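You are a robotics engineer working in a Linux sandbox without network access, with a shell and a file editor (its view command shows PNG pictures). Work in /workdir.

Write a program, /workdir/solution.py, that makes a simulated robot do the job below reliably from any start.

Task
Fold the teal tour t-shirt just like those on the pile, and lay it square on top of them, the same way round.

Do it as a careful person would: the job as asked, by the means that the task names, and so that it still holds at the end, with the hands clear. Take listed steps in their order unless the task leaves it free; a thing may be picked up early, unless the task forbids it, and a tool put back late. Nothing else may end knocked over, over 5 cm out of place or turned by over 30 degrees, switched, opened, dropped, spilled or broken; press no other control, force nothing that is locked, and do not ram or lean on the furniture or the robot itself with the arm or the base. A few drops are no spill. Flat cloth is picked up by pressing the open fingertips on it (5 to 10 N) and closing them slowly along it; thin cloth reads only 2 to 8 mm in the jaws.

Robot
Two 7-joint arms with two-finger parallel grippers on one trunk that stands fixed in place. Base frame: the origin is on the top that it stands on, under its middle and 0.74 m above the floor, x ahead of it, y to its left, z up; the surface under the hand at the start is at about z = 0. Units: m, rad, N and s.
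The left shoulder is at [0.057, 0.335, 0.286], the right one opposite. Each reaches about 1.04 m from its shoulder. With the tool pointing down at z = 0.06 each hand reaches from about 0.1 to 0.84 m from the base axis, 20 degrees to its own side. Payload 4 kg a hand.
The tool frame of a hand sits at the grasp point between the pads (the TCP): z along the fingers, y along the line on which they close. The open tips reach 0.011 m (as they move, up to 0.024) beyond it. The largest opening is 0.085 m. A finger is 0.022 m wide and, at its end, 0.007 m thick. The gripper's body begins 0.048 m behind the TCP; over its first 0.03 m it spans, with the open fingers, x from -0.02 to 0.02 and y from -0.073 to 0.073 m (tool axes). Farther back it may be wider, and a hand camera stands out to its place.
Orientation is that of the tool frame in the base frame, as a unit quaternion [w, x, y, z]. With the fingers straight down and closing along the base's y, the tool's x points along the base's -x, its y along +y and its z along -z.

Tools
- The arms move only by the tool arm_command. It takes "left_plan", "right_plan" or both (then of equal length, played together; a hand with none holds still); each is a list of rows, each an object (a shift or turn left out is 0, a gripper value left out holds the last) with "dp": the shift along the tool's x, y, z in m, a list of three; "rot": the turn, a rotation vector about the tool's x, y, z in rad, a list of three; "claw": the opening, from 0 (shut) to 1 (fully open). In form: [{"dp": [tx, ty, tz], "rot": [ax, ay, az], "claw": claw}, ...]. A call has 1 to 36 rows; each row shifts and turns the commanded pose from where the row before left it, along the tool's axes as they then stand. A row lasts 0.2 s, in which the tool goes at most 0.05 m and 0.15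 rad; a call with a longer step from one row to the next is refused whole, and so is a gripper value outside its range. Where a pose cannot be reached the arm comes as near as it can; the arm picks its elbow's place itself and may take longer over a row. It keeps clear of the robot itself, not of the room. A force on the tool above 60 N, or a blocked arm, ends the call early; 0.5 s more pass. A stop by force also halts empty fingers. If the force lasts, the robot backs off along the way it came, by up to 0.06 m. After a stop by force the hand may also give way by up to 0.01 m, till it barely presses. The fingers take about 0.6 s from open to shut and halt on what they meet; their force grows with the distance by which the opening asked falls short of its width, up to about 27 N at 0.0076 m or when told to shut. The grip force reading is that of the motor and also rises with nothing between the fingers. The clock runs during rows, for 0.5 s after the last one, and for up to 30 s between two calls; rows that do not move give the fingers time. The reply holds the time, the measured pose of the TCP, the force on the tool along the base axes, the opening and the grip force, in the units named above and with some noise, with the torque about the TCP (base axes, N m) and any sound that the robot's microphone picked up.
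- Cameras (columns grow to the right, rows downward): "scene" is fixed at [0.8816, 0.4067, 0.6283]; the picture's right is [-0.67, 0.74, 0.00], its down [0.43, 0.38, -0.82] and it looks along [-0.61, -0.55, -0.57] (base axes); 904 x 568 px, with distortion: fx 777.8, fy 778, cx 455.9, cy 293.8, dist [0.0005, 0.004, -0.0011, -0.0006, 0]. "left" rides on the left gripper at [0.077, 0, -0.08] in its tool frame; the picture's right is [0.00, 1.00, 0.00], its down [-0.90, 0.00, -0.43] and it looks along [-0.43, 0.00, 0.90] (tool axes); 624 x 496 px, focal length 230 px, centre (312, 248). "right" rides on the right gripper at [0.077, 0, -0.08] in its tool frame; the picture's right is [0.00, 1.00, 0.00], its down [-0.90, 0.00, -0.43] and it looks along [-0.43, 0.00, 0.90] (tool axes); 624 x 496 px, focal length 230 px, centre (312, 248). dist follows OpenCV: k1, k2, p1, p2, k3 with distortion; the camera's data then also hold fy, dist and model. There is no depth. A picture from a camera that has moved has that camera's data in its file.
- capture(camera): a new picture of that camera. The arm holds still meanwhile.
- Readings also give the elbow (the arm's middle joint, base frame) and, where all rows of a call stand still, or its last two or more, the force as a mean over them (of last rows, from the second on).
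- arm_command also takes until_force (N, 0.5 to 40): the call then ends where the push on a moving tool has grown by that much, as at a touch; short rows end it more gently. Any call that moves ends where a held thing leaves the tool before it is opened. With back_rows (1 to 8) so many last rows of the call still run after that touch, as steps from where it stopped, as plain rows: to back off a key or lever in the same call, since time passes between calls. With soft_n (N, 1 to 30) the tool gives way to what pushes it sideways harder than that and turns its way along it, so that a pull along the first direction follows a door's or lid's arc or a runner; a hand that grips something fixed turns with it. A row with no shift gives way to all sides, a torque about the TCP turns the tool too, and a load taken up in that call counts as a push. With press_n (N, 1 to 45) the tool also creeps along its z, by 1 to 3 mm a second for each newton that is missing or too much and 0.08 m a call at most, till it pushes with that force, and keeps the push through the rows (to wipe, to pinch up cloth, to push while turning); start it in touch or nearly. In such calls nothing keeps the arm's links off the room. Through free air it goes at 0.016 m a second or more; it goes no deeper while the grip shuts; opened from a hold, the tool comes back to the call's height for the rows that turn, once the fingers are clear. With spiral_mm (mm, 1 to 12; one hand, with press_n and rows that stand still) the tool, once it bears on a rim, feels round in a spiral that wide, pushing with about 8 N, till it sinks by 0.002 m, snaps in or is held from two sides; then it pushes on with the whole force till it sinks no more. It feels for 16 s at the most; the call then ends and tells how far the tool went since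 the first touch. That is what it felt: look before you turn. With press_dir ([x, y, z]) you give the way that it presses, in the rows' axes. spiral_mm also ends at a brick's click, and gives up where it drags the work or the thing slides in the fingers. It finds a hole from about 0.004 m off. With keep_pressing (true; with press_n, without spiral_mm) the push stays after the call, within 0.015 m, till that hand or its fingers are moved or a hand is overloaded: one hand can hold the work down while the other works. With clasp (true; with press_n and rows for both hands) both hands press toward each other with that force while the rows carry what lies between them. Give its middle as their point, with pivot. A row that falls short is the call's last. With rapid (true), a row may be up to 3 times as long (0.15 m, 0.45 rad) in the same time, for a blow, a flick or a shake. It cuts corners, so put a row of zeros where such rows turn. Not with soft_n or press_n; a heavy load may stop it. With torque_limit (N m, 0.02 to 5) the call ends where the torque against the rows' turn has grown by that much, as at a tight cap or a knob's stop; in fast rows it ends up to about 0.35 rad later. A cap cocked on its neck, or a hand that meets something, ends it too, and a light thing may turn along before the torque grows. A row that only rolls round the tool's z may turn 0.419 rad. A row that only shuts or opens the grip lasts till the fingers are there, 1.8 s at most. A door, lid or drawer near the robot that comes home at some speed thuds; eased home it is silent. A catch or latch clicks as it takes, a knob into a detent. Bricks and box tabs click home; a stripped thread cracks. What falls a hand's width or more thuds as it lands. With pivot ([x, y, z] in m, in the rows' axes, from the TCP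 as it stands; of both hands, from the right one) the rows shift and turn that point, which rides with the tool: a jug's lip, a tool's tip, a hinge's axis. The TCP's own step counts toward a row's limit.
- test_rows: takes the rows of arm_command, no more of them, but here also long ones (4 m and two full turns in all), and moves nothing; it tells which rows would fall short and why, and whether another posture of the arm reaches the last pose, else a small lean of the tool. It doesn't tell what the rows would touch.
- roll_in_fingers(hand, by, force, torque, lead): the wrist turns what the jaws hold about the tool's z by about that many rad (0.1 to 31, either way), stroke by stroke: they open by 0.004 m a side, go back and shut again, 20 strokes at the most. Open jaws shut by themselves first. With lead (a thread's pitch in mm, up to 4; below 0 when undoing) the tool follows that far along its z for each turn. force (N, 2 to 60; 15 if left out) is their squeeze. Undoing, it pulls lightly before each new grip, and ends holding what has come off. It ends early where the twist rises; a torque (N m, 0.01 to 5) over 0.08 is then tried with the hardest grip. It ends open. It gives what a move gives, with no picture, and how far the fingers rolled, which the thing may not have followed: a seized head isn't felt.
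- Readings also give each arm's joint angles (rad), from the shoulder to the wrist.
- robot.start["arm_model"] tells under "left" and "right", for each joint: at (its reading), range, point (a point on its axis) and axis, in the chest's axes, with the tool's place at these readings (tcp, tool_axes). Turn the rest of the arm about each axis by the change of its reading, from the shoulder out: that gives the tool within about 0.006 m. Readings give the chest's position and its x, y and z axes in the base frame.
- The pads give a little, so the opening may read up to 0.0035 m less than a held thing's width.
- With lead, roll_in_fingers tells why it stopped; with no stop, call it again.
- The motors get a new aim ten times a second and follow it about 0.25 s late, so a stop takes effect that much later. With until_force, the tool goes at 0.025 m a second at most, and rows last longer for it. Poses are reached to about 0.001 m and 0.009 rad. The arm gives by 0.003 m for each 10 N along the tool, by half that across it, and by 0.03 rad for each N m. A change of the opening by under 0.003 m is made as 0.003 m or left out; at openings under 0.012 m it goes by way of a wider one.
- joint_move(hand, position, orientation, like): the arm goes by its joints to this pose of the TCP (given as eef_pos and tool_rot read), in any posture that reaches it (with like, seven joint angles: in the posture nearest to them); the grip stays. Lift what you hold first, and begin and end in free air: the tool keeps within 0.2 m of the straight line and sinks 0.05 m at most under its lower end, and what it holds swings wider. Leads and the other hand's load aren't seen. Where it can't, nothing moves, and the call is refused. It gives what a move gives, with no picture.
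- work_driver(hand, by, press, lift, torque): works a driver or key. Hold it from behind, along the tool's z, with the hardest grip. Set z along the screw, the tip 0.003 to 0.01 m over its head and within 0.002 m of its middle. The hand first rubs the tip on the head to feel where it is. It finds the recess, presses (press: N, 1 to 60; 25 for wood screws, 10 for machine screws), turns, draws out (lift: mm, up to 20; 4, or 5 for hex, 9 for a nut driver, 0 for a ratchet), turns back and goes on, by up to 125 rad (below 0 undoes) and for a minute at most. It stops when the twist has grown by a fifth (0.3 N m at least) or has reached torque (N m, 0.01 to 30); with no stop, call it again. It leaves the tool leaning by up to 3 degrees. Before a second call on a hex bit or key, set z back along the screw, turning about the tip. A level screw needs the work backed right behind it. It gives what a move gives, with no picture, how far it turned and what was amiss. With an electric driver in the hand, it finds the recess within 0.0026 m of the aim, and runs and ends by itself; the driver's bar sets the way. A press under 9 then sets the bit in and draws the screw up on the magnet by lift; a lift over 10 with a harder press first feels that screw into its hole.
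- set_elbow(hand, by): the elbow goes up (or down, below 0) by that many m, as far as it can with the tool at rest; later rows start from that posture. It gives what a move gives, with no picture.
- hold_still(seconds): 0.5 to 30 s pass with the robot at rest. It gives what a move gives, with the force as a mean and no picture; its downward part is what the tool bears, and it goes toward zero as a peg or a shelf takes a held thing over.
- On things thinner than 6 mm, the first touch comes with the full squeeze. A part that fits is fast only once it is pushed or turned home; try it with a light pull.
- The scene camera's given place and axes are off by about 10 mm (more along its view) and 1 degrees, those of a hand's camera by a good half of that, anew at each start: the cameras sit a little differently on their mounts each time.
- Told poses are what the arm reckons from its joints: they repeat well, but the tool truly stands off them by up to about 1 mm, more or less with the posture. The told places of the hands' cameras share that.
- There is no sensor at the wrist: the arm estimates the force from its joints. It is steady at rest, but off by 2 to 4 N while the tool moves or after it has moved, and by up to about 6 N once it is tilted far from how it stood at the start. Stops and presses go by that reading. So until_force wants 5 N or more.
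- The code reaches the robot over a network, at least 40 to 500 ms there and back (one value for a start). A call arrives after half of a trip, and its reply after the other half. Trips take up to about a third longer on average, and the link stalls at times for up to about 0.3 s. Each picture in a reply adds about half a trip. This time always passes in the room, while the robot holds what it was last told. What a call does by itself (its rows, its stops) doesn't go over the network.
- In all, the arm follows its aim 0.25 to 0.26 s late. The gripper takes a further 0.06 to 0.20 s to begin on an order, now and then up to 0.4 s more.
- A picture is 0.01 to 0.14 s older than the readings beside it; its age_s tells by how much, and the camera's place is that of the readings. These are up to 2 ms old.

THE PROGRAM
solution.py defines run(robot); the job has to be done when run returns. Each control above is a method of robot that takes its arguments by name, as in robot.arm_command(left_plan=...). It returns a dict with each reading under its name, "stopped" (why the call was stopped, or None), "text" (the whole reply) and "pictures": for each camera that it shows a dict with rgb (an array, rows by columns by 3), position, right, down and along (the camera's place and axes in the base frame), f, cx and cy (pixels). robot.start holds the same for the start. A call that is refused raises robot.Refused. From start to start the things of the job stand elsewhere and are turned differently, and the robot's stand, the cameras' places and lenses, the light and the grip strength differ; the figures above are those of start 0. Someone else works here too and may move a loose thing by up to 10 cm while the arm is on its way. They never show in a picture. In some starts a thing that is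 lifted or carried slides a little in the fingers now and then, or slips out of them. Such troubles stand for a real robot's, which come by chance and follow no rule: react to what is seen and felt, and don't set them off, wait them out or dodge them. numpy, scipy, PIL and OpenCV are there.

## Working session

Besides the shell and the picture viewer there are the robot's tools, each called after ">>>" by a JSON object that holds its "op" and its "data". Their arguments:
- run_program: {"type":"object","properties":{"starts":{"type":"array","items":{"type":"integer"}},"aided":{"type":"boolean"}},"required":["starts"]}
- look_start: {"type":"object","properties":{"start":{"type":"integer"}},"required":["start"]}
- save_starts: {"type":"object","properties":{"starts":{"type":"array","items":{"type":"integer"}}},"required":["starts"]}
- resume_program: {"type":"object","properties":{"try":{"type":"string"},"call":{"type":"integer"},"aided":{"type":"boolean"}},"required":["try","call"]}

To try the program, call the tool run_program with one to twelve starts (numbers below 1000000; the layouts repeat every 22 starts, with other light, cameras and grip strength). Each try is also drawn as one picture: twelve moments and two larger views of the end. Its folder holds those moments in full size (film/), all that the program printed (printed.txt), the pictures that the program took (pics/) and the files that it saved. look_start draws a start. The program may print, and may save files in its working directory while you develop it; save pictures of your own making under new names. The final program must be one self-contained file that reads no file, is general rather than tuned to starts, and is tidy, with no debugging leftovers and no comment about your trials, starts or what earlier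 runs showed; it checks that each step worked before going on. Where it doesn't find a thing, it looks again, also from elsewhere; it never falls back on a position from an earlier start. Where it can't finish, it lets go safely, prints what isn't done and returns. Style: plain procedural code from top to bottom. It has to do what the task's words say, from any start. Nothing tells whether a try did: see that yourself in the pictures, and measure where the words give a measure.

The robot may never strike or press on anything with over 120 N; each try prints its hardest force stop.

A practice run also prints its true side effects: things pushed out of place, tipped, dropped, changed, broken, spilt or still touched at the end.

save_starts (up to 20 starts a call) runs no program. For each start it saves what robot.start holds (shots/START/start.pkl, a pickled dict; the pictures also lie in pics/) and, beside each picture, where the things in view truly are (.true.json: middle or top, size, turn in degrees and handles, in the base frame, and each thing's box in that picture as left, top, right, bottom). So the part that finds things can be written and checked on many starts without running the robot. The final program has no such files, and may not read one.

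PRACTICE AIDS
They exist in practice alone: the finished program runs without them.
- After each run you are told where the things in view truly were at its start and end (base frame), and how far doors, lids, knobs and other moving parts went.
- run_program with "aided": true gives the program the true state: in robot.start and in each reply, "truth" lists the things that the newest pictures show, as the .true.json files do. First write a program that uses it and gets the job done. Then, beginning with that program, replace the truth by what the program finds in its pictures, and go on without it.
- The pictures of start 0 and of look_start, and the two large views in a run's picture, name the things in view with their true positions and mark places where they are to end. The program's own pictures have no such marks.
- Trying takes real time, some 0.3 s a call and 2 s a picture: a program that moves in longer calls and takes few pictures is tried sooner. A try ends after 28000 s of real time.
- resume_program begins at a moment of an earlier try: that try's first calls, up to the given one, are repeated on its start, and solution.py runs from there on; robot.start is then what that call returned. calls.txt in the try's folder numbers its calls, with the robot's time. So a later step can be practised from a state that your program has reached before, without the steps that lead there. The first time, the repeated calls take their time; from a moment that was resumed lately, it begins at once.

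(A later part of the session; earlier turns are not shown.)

View /workdir/pics/t0.png

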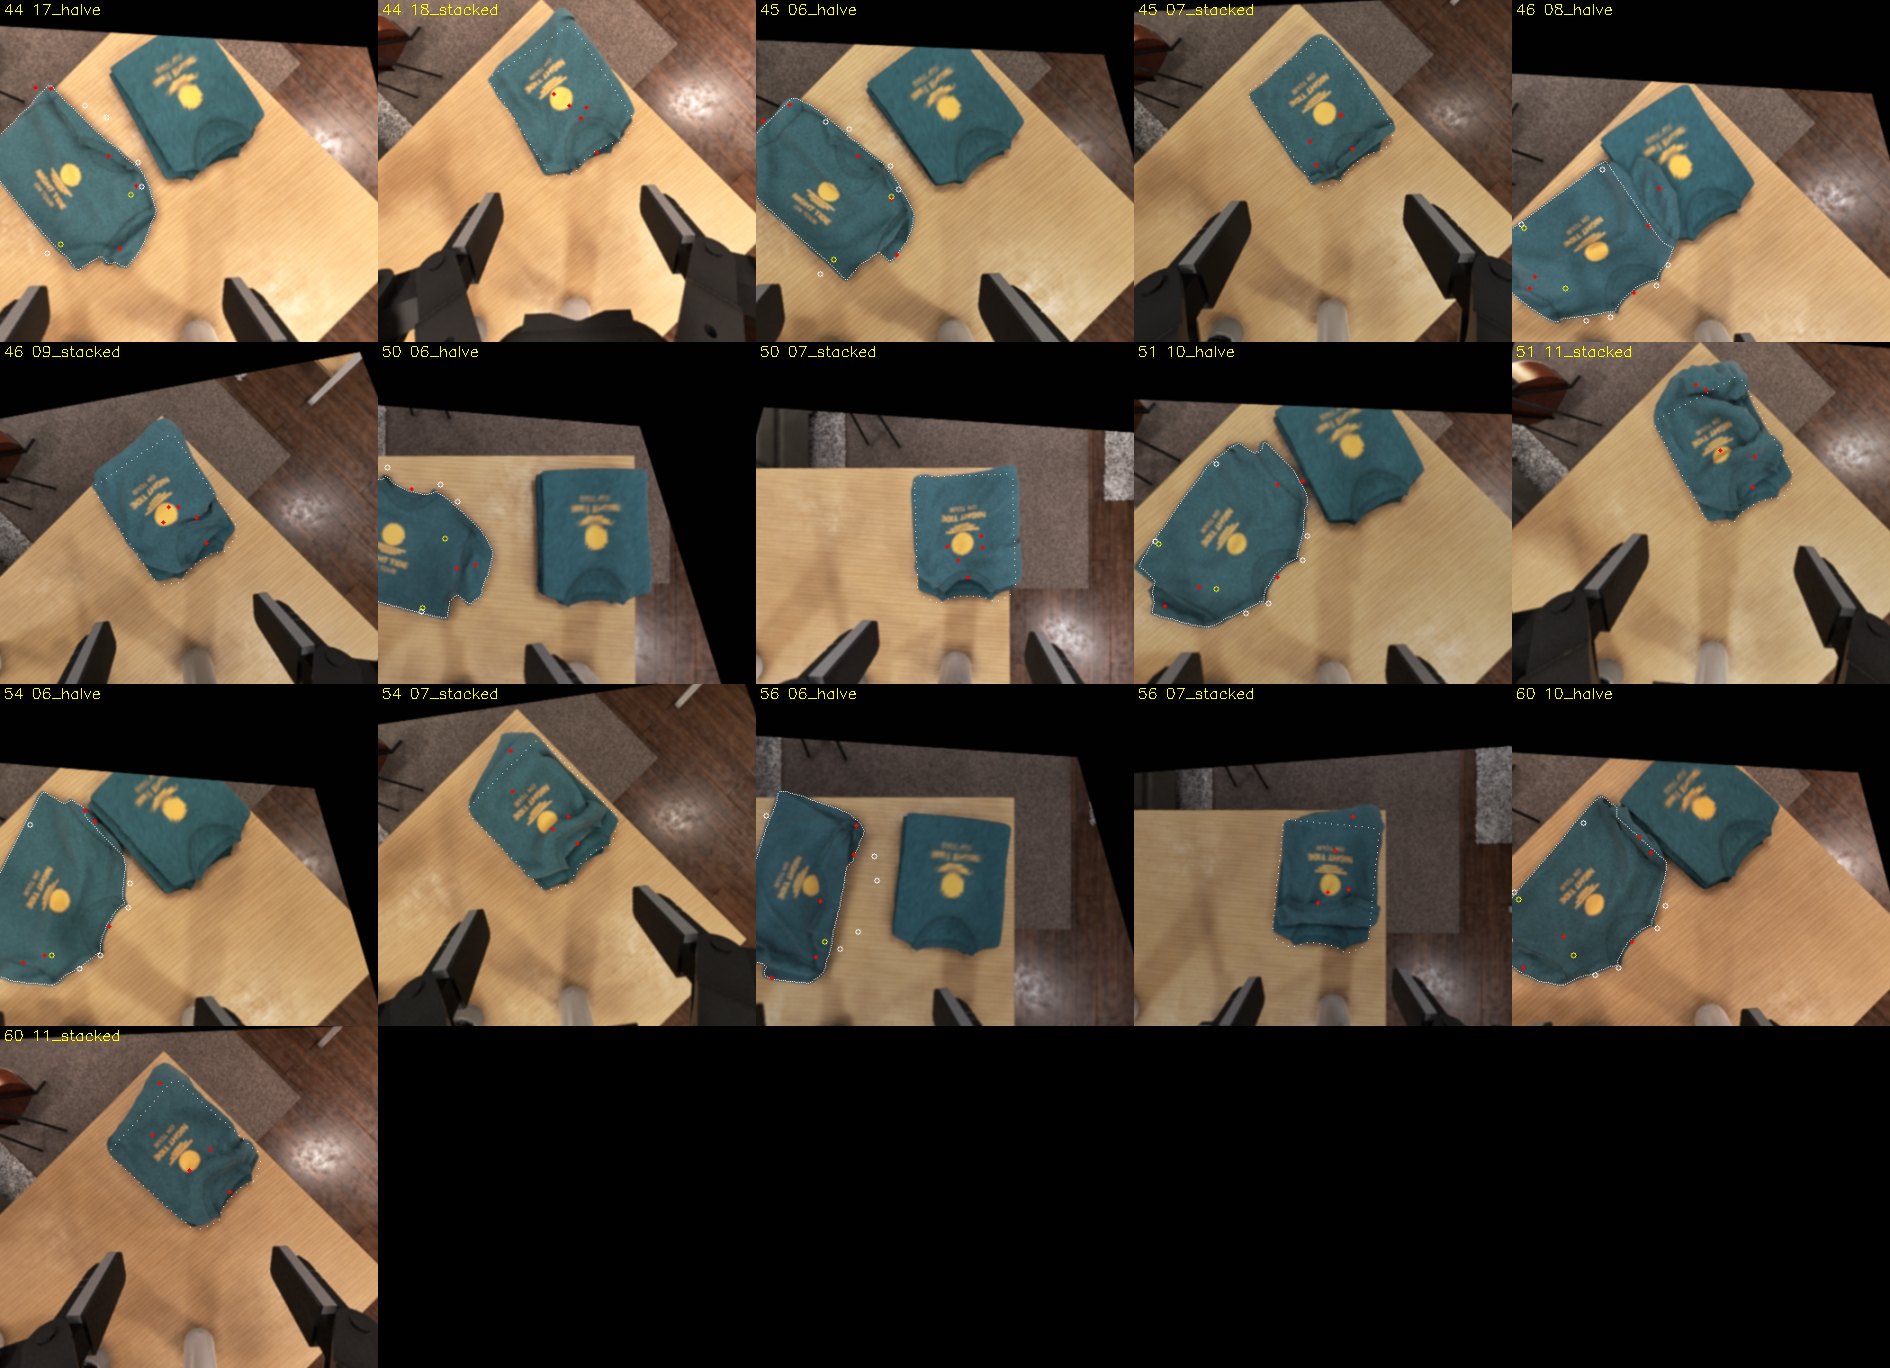

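```bash
cd /workdir; ls; wc -l src/*.py; cat src/a_base.py src/b_move.py
```

```text
dev
pics
runs
shots
solution.py
src
start0
  107 src/a_base.py
  234 src/b_move.py
  252 src/c_see.py
  116 src/d_plan.py
  287 src/e_steps.py
  996 total
"""Fold a crumpled t-shirt and lay it on the pile of folded ones.

1. Survey: calibrate the hand cameras, find the table's edges and the pile.
2. Spread: hang the shirt from a corner, take the end that hangs lowest with the
   other hand and lay it down between both, until the collar lies open.
3. Halve: lift it by the shoulders and lay it down with the hem folded under.
4. Stack: lift it along one side's fold line and lay it on the pile so that both
   sides fold under.

Places on the shirt are (u, v): u across from the middle, v down from the collar.
A frame is (middle of the collar, direction from the collar to the hem).
"""
import itertools

import cv2
import numpy as np
from scipy import ndimage as ndi
from scipy.optimize import least_squares
from scipy.spatial.transform import Rotation

HANDS = ("left", "right")
SIDE = {"left": 1, "right": -1}
OTHER = {"left": "right", "right": "left"}
BASE = {"left": np.array([0.06, 0.33]), "right": np.array([0.06, -0.33])}
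MAST = np.zeros(2)
SHOULDER_Z, UPPER_ARM, FOREARM, HAND = 0.286, 0.4208, 0.3143, 0.334
ARM_REACH = 1.05
TIP = 0.024                     # from the TCP to the ends of the shut fingers
JAW = 0.085
BODY = np.array([[x, y, -0.07] for x in (-0.02, 0.02) for y in (-0.06, 0.06)]   # from the fingertips, tool axes
                + [[x, y, -0.04] for x in (-0.015, 0.015) for y in (-0.05, 0.05)]
                + [[0.105, y, -0.1] for y in (-0.025, 0.025)]
                + [[0.05 * np.cos(a), 0.05 * np.sin(a), z] for a in np.arange(8) * np.pi / 4 for z in (-0.14, -0.33)])

SHIRT_LENGTH = 0.665
FOLDED = np.array([0.275, 0.35])    # first guess at the width and length of a folded shirt
COLLAR_U = 0.077
SHOULDER_SLOPE = 0.47
SUN_V = 0.172                   # middle of the round print
HOLD_U, HOLD_V = 0.2, 0.08      # where the shoulders are held
LOOP = 0.044                    # cloth used up by the bend of a fold
HALVE_TOLERANCE = 0.025
ATTEMPTS, TIME_LIMIT = 15, 1400

RES = 0.0025
CORNER = np.array([-0.2, -1.0])
GRID = np.stack(np.meshgrid(np.arange(-0.2, 1.1, RES), np.arange(-1.0, 0.75, RES), indexing="ij"), -1)

S = {}                          # the robot, its last reply and what has been found


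class Mishap(Exception):
    """A step did not work; the shirt has to be put down and looked at again."""


# ---------------------------------------------------------------- geometry

def turn(v):
    return Rotation.from_rotvec(v).as_matrix()


def norm(v):
    return np.linalg.norm(v, axis=-1)


def unit(v):
    return v / np.maximum(norm(v), 1e-9)[..., None]


def perp(v):
    return np.stack([-v[..., 1], v[..., 0]], -1)


def dot(a, b):
    return (a * b).sum(-1)


def angle(v):
    return np.arctan2(v[..., 1], v[..., 0])


def heading(a):
    return np.stack([np.cos(a), np.sin(a)], -1)


def wrap(a, period=2 * np.pi):
    return (a + period / 2) % period - period / 2


def eased(n):
    u = np.arange(1, n + 1) / n
    return u - np.sin(2 * np.pi * u) / (2 * np.pi)


def place(frame, u, v):
    return frame[0] + u * perp(frame[1]) + v * frame[1]


def within(frame, p):
    return dot(p - frame[0], perp(frame[1])), dot(p - frame[0], frame[1])


def off_segment(a, b, p):
    t = np.clip(dot(p - a, b - a) / np.maximum(dot(b - a, b - a), 1e-9), 0, 1)
    return norm(a + t[..., None] * (b - a) - p)


# ---------------------------------------------------------------- moving

def pose(hand):
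    """Place of the fingertips, and the tool's axes."""
    w, x, y, z = S["reply"][hand + "_tool_rot"]
    axes = Rotation.from_quat([x, y, z, w]).as_matrix()
    return np.array(S["reply"][hand + "_eef_pos"], float) + TIP * axes[:, 2], axes


def tip(hand):
    return pose(hand)[0]


def gap(hand):
    return S["reply"][hand + "_finger_gap"]


def holding(hand):
    return 0.0012 < gap(hand) < 0.025


def azimuth(hand, p):
    return angle(p[:2] - BASE[hand])


def twist_in(hand, p, axes):
    """How far a tool with these axes is turned about its own z, from the plane of its arm."""
    return wrap(angle(axes[:2, 0] + axes[2, 0] / (1 - axes[2, 2]) * axes[:2, 2]) - azimuth(hand, p))


def twist_of(hand):
    return twist_in(hand, *pose(hand))


def ground(p):
    """Height of what lies under p; it rises a little ahead of the pile's edge."""
    return S["top"] * np.clip(1.5 - off_pile(p[..., :2]) / 0.02, 0, 1) if "pile" in S else 0 * p[..., 0]


def aim(hand, p, twist, lean=0.0):
    """Tool axes at p: as near to the given outward lean as the arm allows."""
    a, t = azimuth(hand, p), np.linspace(-0.6, 1.7, 461)
    out, up = norm(p[:2] - BASE[hand]) - HAND * np.sin(t), p[2] + HAND * np.cos(t) - SHOULDER_Z
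    span = np.hypot(out, up)
    bend = np.arccos(np.clip((FOREARM ** 2 + span ** 2 - UPPER_ARM ** 2) / (2 * FOREARM * span), -1, 1))
    wrist = np.arctan2(up, out) - bend + np.pi / 2 - t
    strain = np.maximum([span - 0.705, 0.27 - span, 0.5 * (0.14 - out), 0.2 * (wrist - 1.9)], 0).sum(0)
    lean = t[(0.02 * abs(t - lean) + strain).argmin()]
    return turn(-lean * np.r_[perp(heading(a)), 0]) @ turn([0, 0, a + twist]) @ np.diag([1.0, -1.0, -1.0])


def sunk(p, axes):
    """How deep the gripper's body would be in the table or the pile."""
    body = p + BODY @ axes.T
    return max(0.0, (ground(body) + 0.006 - body[:, 2]).max())


def goal(hand, p, twist, opening=None, lean=0.0):
    """The pose nearest to p that is in reach and clear of the table and the pile."""
    out = p[:2] - BASE[hand]
    far = np.sqrt(ARM_REACH ** 2 - (p[2] - SHOULDER_Z) ** 2)
    near = np.interp(p[2], [0.3, 0.45, 0.62, 0.8], [0.15, 0.19, 0.22, 0.28])
    p = np.r_[BASE[hand] + unit(out) * np.clip(norm(out), near, far), p[2]]
    p[2] = max(p[2], ground(p) + 0.012)
    axes = aim(hand, p, np.clip(twist, -2.8, 2.8), lean)
    return p + [0, 0, sunk(p, axes)], axes, opening


def shifted(hand, by, opening=None):
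    p, axes = pose(hand)
    return p + by, axes, opening


def move(legs, step=0.13, **options):
    """Go through legs, each a dict of hand: (fingertips, axes, opening), in rows of at most step."""
    hands = [h for h in HANDS if any(h in leg for leg in legs)]
    rapid = step > 0.045
    now, plans = {h: pose(h) for h in hands}, {h: [] for h in hands}
    for leg in legs:
        ends = {h: leg.get(h, (*now[h], None)) for h in hands}
        spins = {h: Rotation.from_matrix(now[h][1].T @ ends[h][1]).as_rotvec() for h in hands}
        rows = 1 + int(max(max(norm(ends[h][0] - now[h][0]) / step, norm(spins[h]) / (0.4 if rapid else 0.14))
                           for h in hands))
        for h in hands:
            axes = now[h][1]
            for _ in range(rows):
                turned = axes @ turn(spins[h] / rows)
                shift = axes.T @ ((ends[h][0] - now[h][0]) / rows - TIP * (turned - axes)[:, 2])
                row = {"dp": shift.tolist(), "rot": (spins[h] / rows).tolist()}
                if ends[h][2] is not None:
                    row["claw"] = float(ends[h][2] / JAW)
                plans[h].append(row)
                axes = turned
            now[h] = ends[h][0], axes
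    if rapid:
        options["rapid"] = True
    for i in range(0, len(plans[hands[0]]), 36):
        S["reply"] = S["robot"].arm_command(**{h + "_plan": plans[h][i:i + 36] for h in hands}, **options)
        stopped = S["reply"]["stopped"]
        if stopped and ("left the tool" in stopped or "until_force" not in options):
            raise Mishap(stopped)


def posture(hand, p, axes):
    """Joint angles, roughly, that reach this pose with the elbow up."""
    wrist = p - HAND * axes[:, 2] - np.r_[BASE[hand], SHOULDER_Z]
    a, span = angle(wrist), np.clip(norm(wrist), 0.25, 0.73)
    shoulder = (np.arctan2(norm(wrist[:2]), wrist[2])
                - np.arccos((UPPER_ARM ** 2 + span ** 2 - FOREARM ** 2) / (2 * UPPER_ARM * span)))
    elbow = np.pi - np.arccos((UPPER_ARM ** 2 + FOREARM ** 2 - span ** 2) / (2 * UPPER_ARM * FOREARM))
    lean = np.arctan2(axes[:2, 2] @ heading(a), -axes[2, 2])
    return [float(q) for q in (-SIDE[hand] * a, shoulder, 0, elbow, 0, np.pi - shoulder - elbow - lean,
                               -SIDE[hand] * twist_in(hand, p, axes))]


def travel(goals):
    """Bring empty hands to their goals through free air."""
    low = {h: goal(h, np.r_[tip(h)[:2], S["top"] + 0.13], twist_of(h)) for h in goals if tip(h)[2] < S["top"] + 0.09}
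    if low:
        move([low])
    todo = sorted(goals, key=lambda h: -norm(goals[h][0] - tip(OTHER[h])))
    for hand in todo * 2:
        p, axes = goals[hand][:2]
        if hand not in todo:
            continue
        x, y, z, w = Rotation.from_matrix(axes).as_quat().tolist()
        try:
            S["reply"] = S["robot"].joint_move(hand=hand, position=(p - TIP * axes[:, 2]).tolist(),
                                               orientation=[w, x, y, z], like=posture(hand, p, axes))
        except S["robot"].Refused:
            continue
        if S["reply"]["stopped"]:
            raise Mishap(S["reply"]["stopped"])
        todo = [h for h in todo if h != hand]
    if todo:
        move([{h: goals[h] for h in todo}])


def parked(hand):
    return goal(hand, np.array([0.3, SIDE[hand] * 0.62, 0.45]), np.clip(twist_of(hand), -1.5, 1.5), JAW)


def grip_pose(hand, spot, closing, later=0.0, beside=None):
    """Pose in which both fingertips touch the cloth at spot and close about along closing. The tool is
    to be turned by later afterwards; the other hand may be at work beside it."""
    options = []
    for twist in np.arange(-2.6, 2.61, 0.04):
        axes = aim(hand, spot, twist)
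        p = spot + [0, 0, 0.02 * abs(axes[2, 1]) + 0.008 * abs(axes[2, 0])]
        cost = (abs(wrap(angle(axes[:, 1]) - angle(closing), np.pi)) + 6 * abs(axes[2, 1]) + 80 * sunk(p, axes)
                + 0.03 * abs(twist + later / 2) + 2 * max(0, abs(twist + later) - 2.6))
        if beside is not None:
            cost += 3 * max(0, 0.16 - norm(spot[:2] + 0.08 * axes[:2, 0] - beside[:2]))
        options.append((cost, p, axes))
    return min(options, key=lambda option: option[0])[1:]


def pinch(poses, opening=0.04, least=0.0018):
    """Press the open fingertips on the cloth and close them along it, till each hand holds at least so much."""
    def at(hand, width, up, wiggle=0.0):
        p, axes = poses[hand]
        short = 0.057 - np.sqrt(0.057 ** 2 - (width / 2 - 0.0063) ** 2)     # open fingers end short of shut ones
        return p + short * axes[:, 2] + [0, 0, up], axes @ turn([0, 0, wiggle]), width

    hands = list(poses)
    travel({h: at(h, opening, S["top"] + 0.09) for h in hands})
    move([{h: at(h, opening, S["top"] + 0.015) for h in hands}], 0.04)
    for deeper in (0.0, 0.0015, 0.003):
        down = [{h: at(h, opening, up) for h in hands} for up in (0.012, 0.012, 0.006, -deeper)]
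        shut = [{h: at(h, opening * (1 - i / 7), 0.001 * i / 7 - deeper, 0.015 * (-1) ** i) for h in hands}
                for i in range(1, 8)]
        move(down + shut + [{}], 0.012)
        hands = [h for h in hands if gap(h) < least]
        if not hands:
            return
        opening = 0.05
        move([{h: shifted(h, [0, 0, 0.002], opening) for h in hands}, {}], 0.012)
    raise Mishap("the fingers caught too little cloth")


def let_go(hands, away=np.zeros(2)):
    move([{h: shifted(h, [0, 0, 0.002], 0.04) for h in hands}, {h: shifted(h, [0, 0, 0.004]) for h in hands}, {},
          {h: shifted(h, np.r_[away, 0.05]) for h in hands}, {h: shifted(h, np.r_[away, 0.09], JAW) for h in hands}], 0.03)


def open_hands():
    shut = [h for h in HANDS if gap(h) < 0.9 * JAW]
    if shut:
        move([{h: shifted(h, [0, 0, 0.003], JAW) for h in shut}, {}, {}], 0.03)


def line():
    """Middle (x, y, z), direction from right to left and length of the line between the hands."""
    left, right = tip("left"), tip("right")
    return np.r_[(left + right) / 2, np.pi / 2 + wrap(angle(left - right) - np.pi / 2), norm(left - right)]


def sweep(lines, step=0.13):
    """Take the line between the hands through these; the tools turn with it."""
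    turned = line()[3]
    yaw = {h: twist_of(h) + azimuth(h, tip(h)) - turned for h in HANDS}
    legs = []
    for x, y, z, a, width in lines:
        ends = {h: np.r_[[x, y] + SIDE[h] * width / 2 * heading(a), z] for h in HANDS}
        for h in HANDS * 2:     # where one hand falls short, the other must not pull away from it
            ends[h] = goal(h, ends[h], 0)[0]
            between = ends[OTHER[h]] - ends[h]
            ends[OTHER[h]] = ends[h] + unit(between) * min(norm(between), width)
        legs.append({h: goal(h, ends[h], yaw[h] + a - azimuth(h, ends[h])) for h in HANDS})
    move(legs, step)
    if not all(holding(h) for h in HANDS):
        raise Mishap("the cloth slipped out of the fingers")


def glide(end):
    """Take the line there so gently that the cloth hardly swings."""
    start = line()
    way = norm((end - start)[:3]) + abs(end - start)[3] * end[4] / 2
    sweep([start + (end - start) * share for share in eased(4 + int(way / 0.055))])


def lay(end, outward, track):
    """Carry the cloth to the start of the track, follow it and let go. The track is a list of
    (distance outward, height) from the line end."""
    track = np.array(track, float)
    travelled = np.r_[0, np.cumsum(norm(np.diff(track, axis=0)))]
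    marks = np.concatenate([np.linspace(a, b, 2 + int((b - a) / 0.042))[1:] for a, b in zip(travelled, travelled[1:])])
    lines = [end + np.r_[np.interp(t, travelled, track[:, 0]) * outward, np.interp(t, travelled, track[:, 1]), 0, 0]
             for t in np.r_[0, marks]]
    glide(np.r_[lines[0][:2], max(lines[0][2] + 0.03, line()[2] - 0.05), lines[0][3:]])
    sweep(lines, 0.06)
    let_go(HANDS, -0.02 * outward)
```

```bash
cd /workdir; cat src/c_see.py
```

```text
# ---------------------------------------------------------------- seeing

def capture(hand):
    return hand, S["robot"].capture(camera=hand)["pictures"][hand]


def camera(view, mounts):
    """Place and axes of the view's camera, corrected for how it sits on its mount."""
    hand, picture = view
    axes = np.stack([picture["right"], picture["down"], picture["along"]], 1)
    return picture["position"] + axes @ mounts[hand][:3], axes @ turn(mounts[hand][3:])


def features(picture):
    grey = cv2.createCLAHE(3, (6, 6)).apply(cv2.cvtColor(picture["rgb"], cv2.COLOR_RGB2GRAY))
    no_fingers = np.full(grey.shape, 255, np.uint8)
    no_fingers[int(picture["cy"]) + 40:] = 0
    points, looks = cv2.SIFT_create(1500, contrastThreshold=0.02, enable_precise_upscale=True).detectAndCompute(grey, no_fingers)
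    rays = (np.reshape([p.pt for p in points], (-1, 2)) - [picture["cx"] - 0.5, picture["cy"] - 0.5]) / picture["f"]
    return np.c_[rays, np.ones(len(rays))], looks


def calibrate(views):
    """The errors of the two camera mounts that make the views agree with each other."""
    found, pairs = [features(picture) for _, picture in views], []
    for i, j in itertools.combinations(range(len(views)), 2):
        if min(len(found[i][0]), len(found[j][0])) > 3 and norm(np.subtract(views[i][1]["position"], views[j][1]["position"])) > 0.05:
            same = np.array([(a.queryIdx, a.trainIdx) for a, b in cv2.BFMatcher().knnMatch(found[i][1], found[j][1], 2)
                             if a.distance < 0.75 * b.distance])
            if len(same) > 3:
                pairs.append((i, j, found[i][0][same[:, 0]], found[j][0][same[:, 1]]))

    def pixels_off(x):
        cameras, off = [camera(view, {"left": x[:6], "right": x[6:]}) for view in views], []
        for i, j, a, b in pairs:
            (p, first), (q, second) = cameras[i], cameras[j]
            across_a, across_b = np.cross(q - p, a @ first.T), np.cross(b @ second.T, q - p)
            off.append(views[i][1]["f"] * dot(across_a, b @ second.T)
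                       / np.hypot(norm((across_a @ second)[:, :2]), norm((across_b @ first)[:, :2])))
        return off

    x, likely = np.zeros(12), np.tile([0.005] * 3 + [0.01] * 3, 2)
    for gate, scale in ((14, 3), (4, 1), (1.5, 0.4)):
        pairs = [(i, j, a[abs(off) < gate], b[abs(off) < gate]) for (i, j, a, b), off in zip(pairs, pixels_off(x))]
        x = least_squares(lambda x: np.concatenate(pixels_off(x) + [0.5 * x / likely]), x,
                          x_scale=likely, loss="cauchy", f_scale=scale).x
    return {"left": x[:6], "right": x[6:]}


def from_above(view, z, grid=GRID):
    """The view's colours at the points of a level grid."""
    (origin, axes), picture = camera(view, S["mounts"]), view[1]
    rays = (grid - origin[:2]) @ axes[:2] + (z - origin[2]) * axes[2]
    pixels = rays[..., :2] / np.maximum(rays[..., 2:], 1e-3) * picture["f"] + [picture["cx"] - 0.5, picture["cy"] - 0.5]
    image = cv2.remap(picture["rgb"], np.clip(pixels, -9, 2000).astype(np.float32), None, cv2.INTER_LINEAR)
    return cv2.GaussianBlur(image.astype(np.float32), (0, 0), 0.7) + 1


def tints(image, table):
    """Logarithms of red, green and blue, measured against the wood within the mask table."""
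    wood = image[table & (image[..., 0] > 1.25 * image[..., 2]) & (image[..., 0] > 60)]
    if len(wood) < 100:
        raise Mishap("the table is not in view")
    return np.moveaxis(np.log(image / np.median(wood[::5], 0)), -1, 0)


def materials(image, table):
    """Masks of the cloth, with its print, and of bare wood."""
    r, g, b = tints(image, table)
    teal = ndi.binary_opening((r - g < -0.42) & (r - b < -0.7) & (g > -1.9))
    teal |= ndi.binary_dilation(teal, iterations=2) & (r - b < -0.4) & (r - g < -0.22)
    gold = (g - b > 0.2) & (r - b > 0.2) & (g > -0.15) & ndi.binary_dilation(teal, iterations=14)
    cloth = solid(teal | gold)
    return cloth, (abs(r - b) < 0.4) & (abs(r - g) < 0.2) & (g > -1.1) & ~cloth


def solid(mask):
    mask = ndi.binary_opening(mask)
    return ndi.binary_fill_holes(mask | ndi.binary_closing(mask, iterations=3))


def contour(mask):
    outlines = cv2.findContours(mask.astype(np.uint8), cv2.RETR_EXTERNAL, cv2.CHAIN_APPROX_NONE)[0]
    return max(outlines, key=len)[:, 0, ::-1] * RES + CORNER


def field(values):
    return lambda p: ndi.map_coordinates(values, np.moveaxis((p - CORNER) / RES, -1, 0), order=1, mode="nearest")


def distance_to(mask):
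    """A function that tells how far points lie outside the mask (below 0: inside)."""
    outside, inside = [cv2.distanceTransform(m.astype(np.uint8), cv2.DIST_L2, cv2.DIST_MASK_PRECISE) for m in (~mask, mask)]
    return field(cv2.GaussianBlur(outside - inside - 0.5 * np.sign(outside - inside), (0, 0), 0.8) * RES)


def find_table(views):
    """Outward normals and offsets of the table's four edges."""
    grid = np.stack(np.meshgrid(np.arange(-0.95, 1.25, 0.005), np.arange(-1.3, 1.1, 0.005), indexing="ij"), -1)
    votes, ahead = 0, norm(grid - [0.2, -0.1]) < 0.2
    for view in views:
        image = from_above(view, 0.0, grid)
        r, g, b = tints(image, ahead)
        votes = votes + ((abs(r - g) < 0.12) & (abs(g - b) < 0.2) & (g > -0.45) | materials(image, ahead)[0])
    slope = np.stack(np.gradient(cv2.GaussianBlur(votes.astype(np.float32), (0, 0), 1)), -1)
    points, slope = grid[norm(slope) > 0.05], slope[norm(slope) > 0.05]
    tables = []
    for a in np.radians(np.arange(0, 90, 0.5)):
        normals = heading(a + np.arange(4) * np.pi / 2)
        edges = np.array([np.histogram(points @ n, 260, (0.1, 1.4), weights=-slope @ n)[0] for n in normals])
        tables.append((edges.max(1).sum(), normals, 0.1025 + 0.005 * edges.argmax(1)))
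    return max(tables, key=lambda table: table[0])[1:]


def ink_in(image, mask):
    """How fully each point of the cloth is printed, from 0 to 1."""
    inner = ndi.binary_erosion(mask, iterations=3)
    if not inner.any():
        return np.zeros(mask.shape)
    plain, full = np.percentile(image[inner, 0], [50, 99.5])
    return np.clip((image[..., 0] - 1.5 * plain) / max(full - 1.5 * plain, 10), 0, 1) * inner * (image[..., 0] > 0.9 * image[..., 2])


def find_prints(ink):
    """The frames of the shirts whose print shows: a sun, with lettering below it."""
    disc = np.hypot(*np.mgrid[-12:13, -12:13]) <= 11
    fill, frames = cv2.filter2D(ink, -1, disc / disc.sum()), []
    points, weights = GRID[ink > 0.1], ink[ink > 0.1]
    while fill.max() > 0.6:
        sun = GRID[np.unravel_index(fill.argmax(), fill.shape)]
        fill[norm(GRID - sun) < 0.12] = 0
        for _ in range(3):
            sun = points[(norm(points - sun) < 0.034) & (weights > 0.5)].mean(0)
        letters = (norm(points - sun) > 0.04) & (norm(points - sun) < 0.135)
        offsets, strength = points[letters] - sun, weights[letters]
        if strength.sum() > 40:
            rough = angle(strength @ offsets)
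            rows = [(np.sum(ndi.gaussian_filter1d(np.histogram(offsets @ heading(a), 140, (0, 0.14), weights=strength)[0], 2) ** 2), a)
                    for a in rough + np.radians(np.arange(-10, 10.1, 0.5))]
            down = heading((rough + max(rows)[1]) / 2)
            frames.append((sun - SUN_V * down, down))
    return frames


def top_edge(u):
    """How far the neck or the shoulder lies below the collar's tips."""
    return np.where(abs(u) < COLLAR_U, 0.021 * (1 - (abs(u) / COLLAR_U) ** 2.6), (abs(u) - COLLAR_U) * np.tan(SHOULDER_SLOPE))


def folded_outline(frame, width, length):
    u, v = np.linspace(-1, 1, 15)[:, None] * (width / 2 - 0.015), np.linspace(0.05, length - 0.015, 18)[:, None]
    return np.vstack([place(frame, u, top_edge(u)), place(frame, u, length), place(frame, width / 2, v), place(frame, -width / 2, v)])


def find_pile(view, near=None):
    """Frame, width and length of the folded shirt whose outline fits best round a print, or None."""
    image = from_above(view, S["top"])
    mask = materials(image, S["inside"] > 0.03)[0] & (S["inside"] > -0.15)
    distance, fits = distance_to(mask), []

    def misfit(x):
        return np.r_[distance(folded_outline((x[:2], heading(x[2])), x[3], x[4])), 0.1 * (x[3:] - FOLDED)]

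    for frame in find_prints(ink_in(image, mask)):
        if near is None or norm(place(frame, 0, SUN_V) - place(near, 0, SUN_V)) < 0.14:
            x = np.r_[frame[0], angle(frame[1]), FOLDED]
            for scale in (0.01, 0.003):
                x = least_squares(misfit, x, loss="cauchy", f_scale=scale, x_scale=[1, 1, 5, 1, 1], max_nfev=30).x
            fits.append((np.median(abs(misfit(x))), (x[:2], heading(x[2])), x[3], x[4]))
    best = min(fits, key=lambda fit: fit[0], default=(1,))
    return best[1:] if best[0] < 0.006 else None


def pile_height(above, views):
    """The height at which the other views show the pile's print where the view from above does."""
    origin, sun = camera(above, S["mounts"])[0], place(S["pile"], 0, SUN_V + 0.03)
    patch = np.stack(np.meshgrid(*[np.arange(-0.09, 0.09, RES)] * 2, indexing="ij"), -1)

    def agreement(z):
        grid = origin[:2] + (sun + patch - origin[:2]) * (origin[2] - z) / (origin[2] - S["top"])
        reds = [np.maximum(image[..., 0] - image[..., 2], 0).ravel() for image in (from_above(v, z, grid) for v in [above] + views)]
        return sum(max(0, unit(reds[0]) @ unit(red)) ** 8 for red in reds[1:])

    return max(np.arange(0.01, 0.14, 0.001), key=agreement)


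def hidden_by_pile(view):
    """Mask of what the pile covers in this view."""
    origin = camera(view, S["mounts"])[0]
    foot = folded_outline(S["pile"], S["width"], S["length"])
    corners = np.vstack([foot, origin[:2] + (foot - origin[:2]) * origin[2] / (origin[2] - S["top"])])
    mask = np.zeros(GRID.shape[:2], np.uint8)
    cv2.fillConvexPoly(mask, cv2.convexHull(np.int32((corners - CORNER)[:, ::-1] / RES + 0.5)), 1)
    return cv2.dilate(mask, cv2.getStructuringElement(cv2.MORPH_ELLIPSE, (13, 13))) > 0


def find_shirt(views, z):
    """What the views show of the shirt beside the pile, or None."""
    images, hidden = [from_above(view, z) for view in views], [hidden_by_pile(view) for view in views]
    cloth, wood = np.swapaxes([materials(image, S["inside"] > 0.03) for image in images], 0, 1)
    cloth = (cloth & ~np.array(hidden)).any(0) & ~wood.any(0) & (S["inside"] > -0.01) & (GRID[..., 0] > -0.1)
    parts, count = ndi.label(ndi.binary_opening(cloth))
    sizes = np.bincount(parts[ndi.binary_erosion(cloth, iterations=4)], minlength=count + 2)[1:]
    if sizes.max() * RES ** 2 < 0.001:
        return None
    mask = solid(parts == 1 + sizes.argmax())
    return {"mask": mask, "points": GRID[mask], "outline": contour(mask), "hidden": np.all(hidden, 0),
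            "inks": [ink_in(image, mask & ~covered) for image, covered in zip(images, hidden)]}


def print_frame(shirt):
    frames = [frame for ink in shirt["inks"] for frame in find_prints(ink)[:1]]
    return (np.mean([f[0] for f in frames], 0), unit(np.sum([f[1] for f in frames], 0))) if frames else None


def find_collar(shirt):
    """Fit the neck and both shoulder lines to the shirt's outline. Gives the misfit and
    (x, y, direction, slope of the shoulder at +u, of that at -u, scale of the neck)."""
    distance, outline = distance_to(shirt["mask"]), shirt["outline"]
    neck, run = np.linspace(-0.07, 0.07, 15)[:, None], np.arange(0.008, 0.14, 0.012)[:, None]
    weights = np.r_[np.full(15, 1.5), np.tile(np.linspace(1, 0.5, len(run)), 2)]

    def misfit(x):
        frame, scale = (x[:, None, :2], heading(x[:, None, 2])), x[:, 5, None, None]
        edge = [place(frame, neck * scale, top_edge(neck))]
        for side, slope in ((1, x[:, 3, None, None]), (-1, x[:, 4, None, None])):
            edge.append(place(frame, side * (COLLAR_U * scale + run * np.cos(slope)), run * np.sin(slope)))
        chest = distance(place(frame, np.array([[-0.05], [0], [0.05]]), 0.07))
        return np.c_[distance(np.concatenate(edge, 1)) * weights, np.maximum(chest + 0.03, 0),
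                     0.02 * (x[:, 3:5] - SHOULDER_SLOPE), 0.08 * (x[:, 5] - 1)]

    guesses = []
    for steps in range(46, 74, 4):
        ahead = np.roll(outline, steps, 0)
        for side in (1, -1):
            x = np.c_[(outline + ahead) / 2, angle(outline - ahead) + side * np.pi / 2,
                      np.tile([SHOULDER_SLOPE, SHOULDER_SLOPE, 1], (len(outline), 1))]
            guesses.append(x[abs(norm(outline - ahead) - 2 * COLLAR_U) < 0.012])
    guesses = np.vstack(guesses)
    guesses = guesses[room(guesses[:, :2]) > 0.025]
    if not len(guesses):
        return 1.0, None
    cost, fits = (np.minimum(abs(misfit(guesses)), 0.012) ** 2).sum(1), []
    for _ in range(4):
        x = guesses[cost.argmin()]
        cost[norm(guesses[:, :2] - x[:2]) < 0.03] = np.inf
        fit = least_squares(lambda x: misfit(x[None])[0], x, loss="soft_l1", f_scale=0.004,
                            x_scale=[1, 1, 10, 10, 10, 10], max_nfev=25)
        fits.append((np.sqrt(np.mean(fit.fun ** 2)), fit.x))
    return min(fits, key=lambda fit: fit[0])
```

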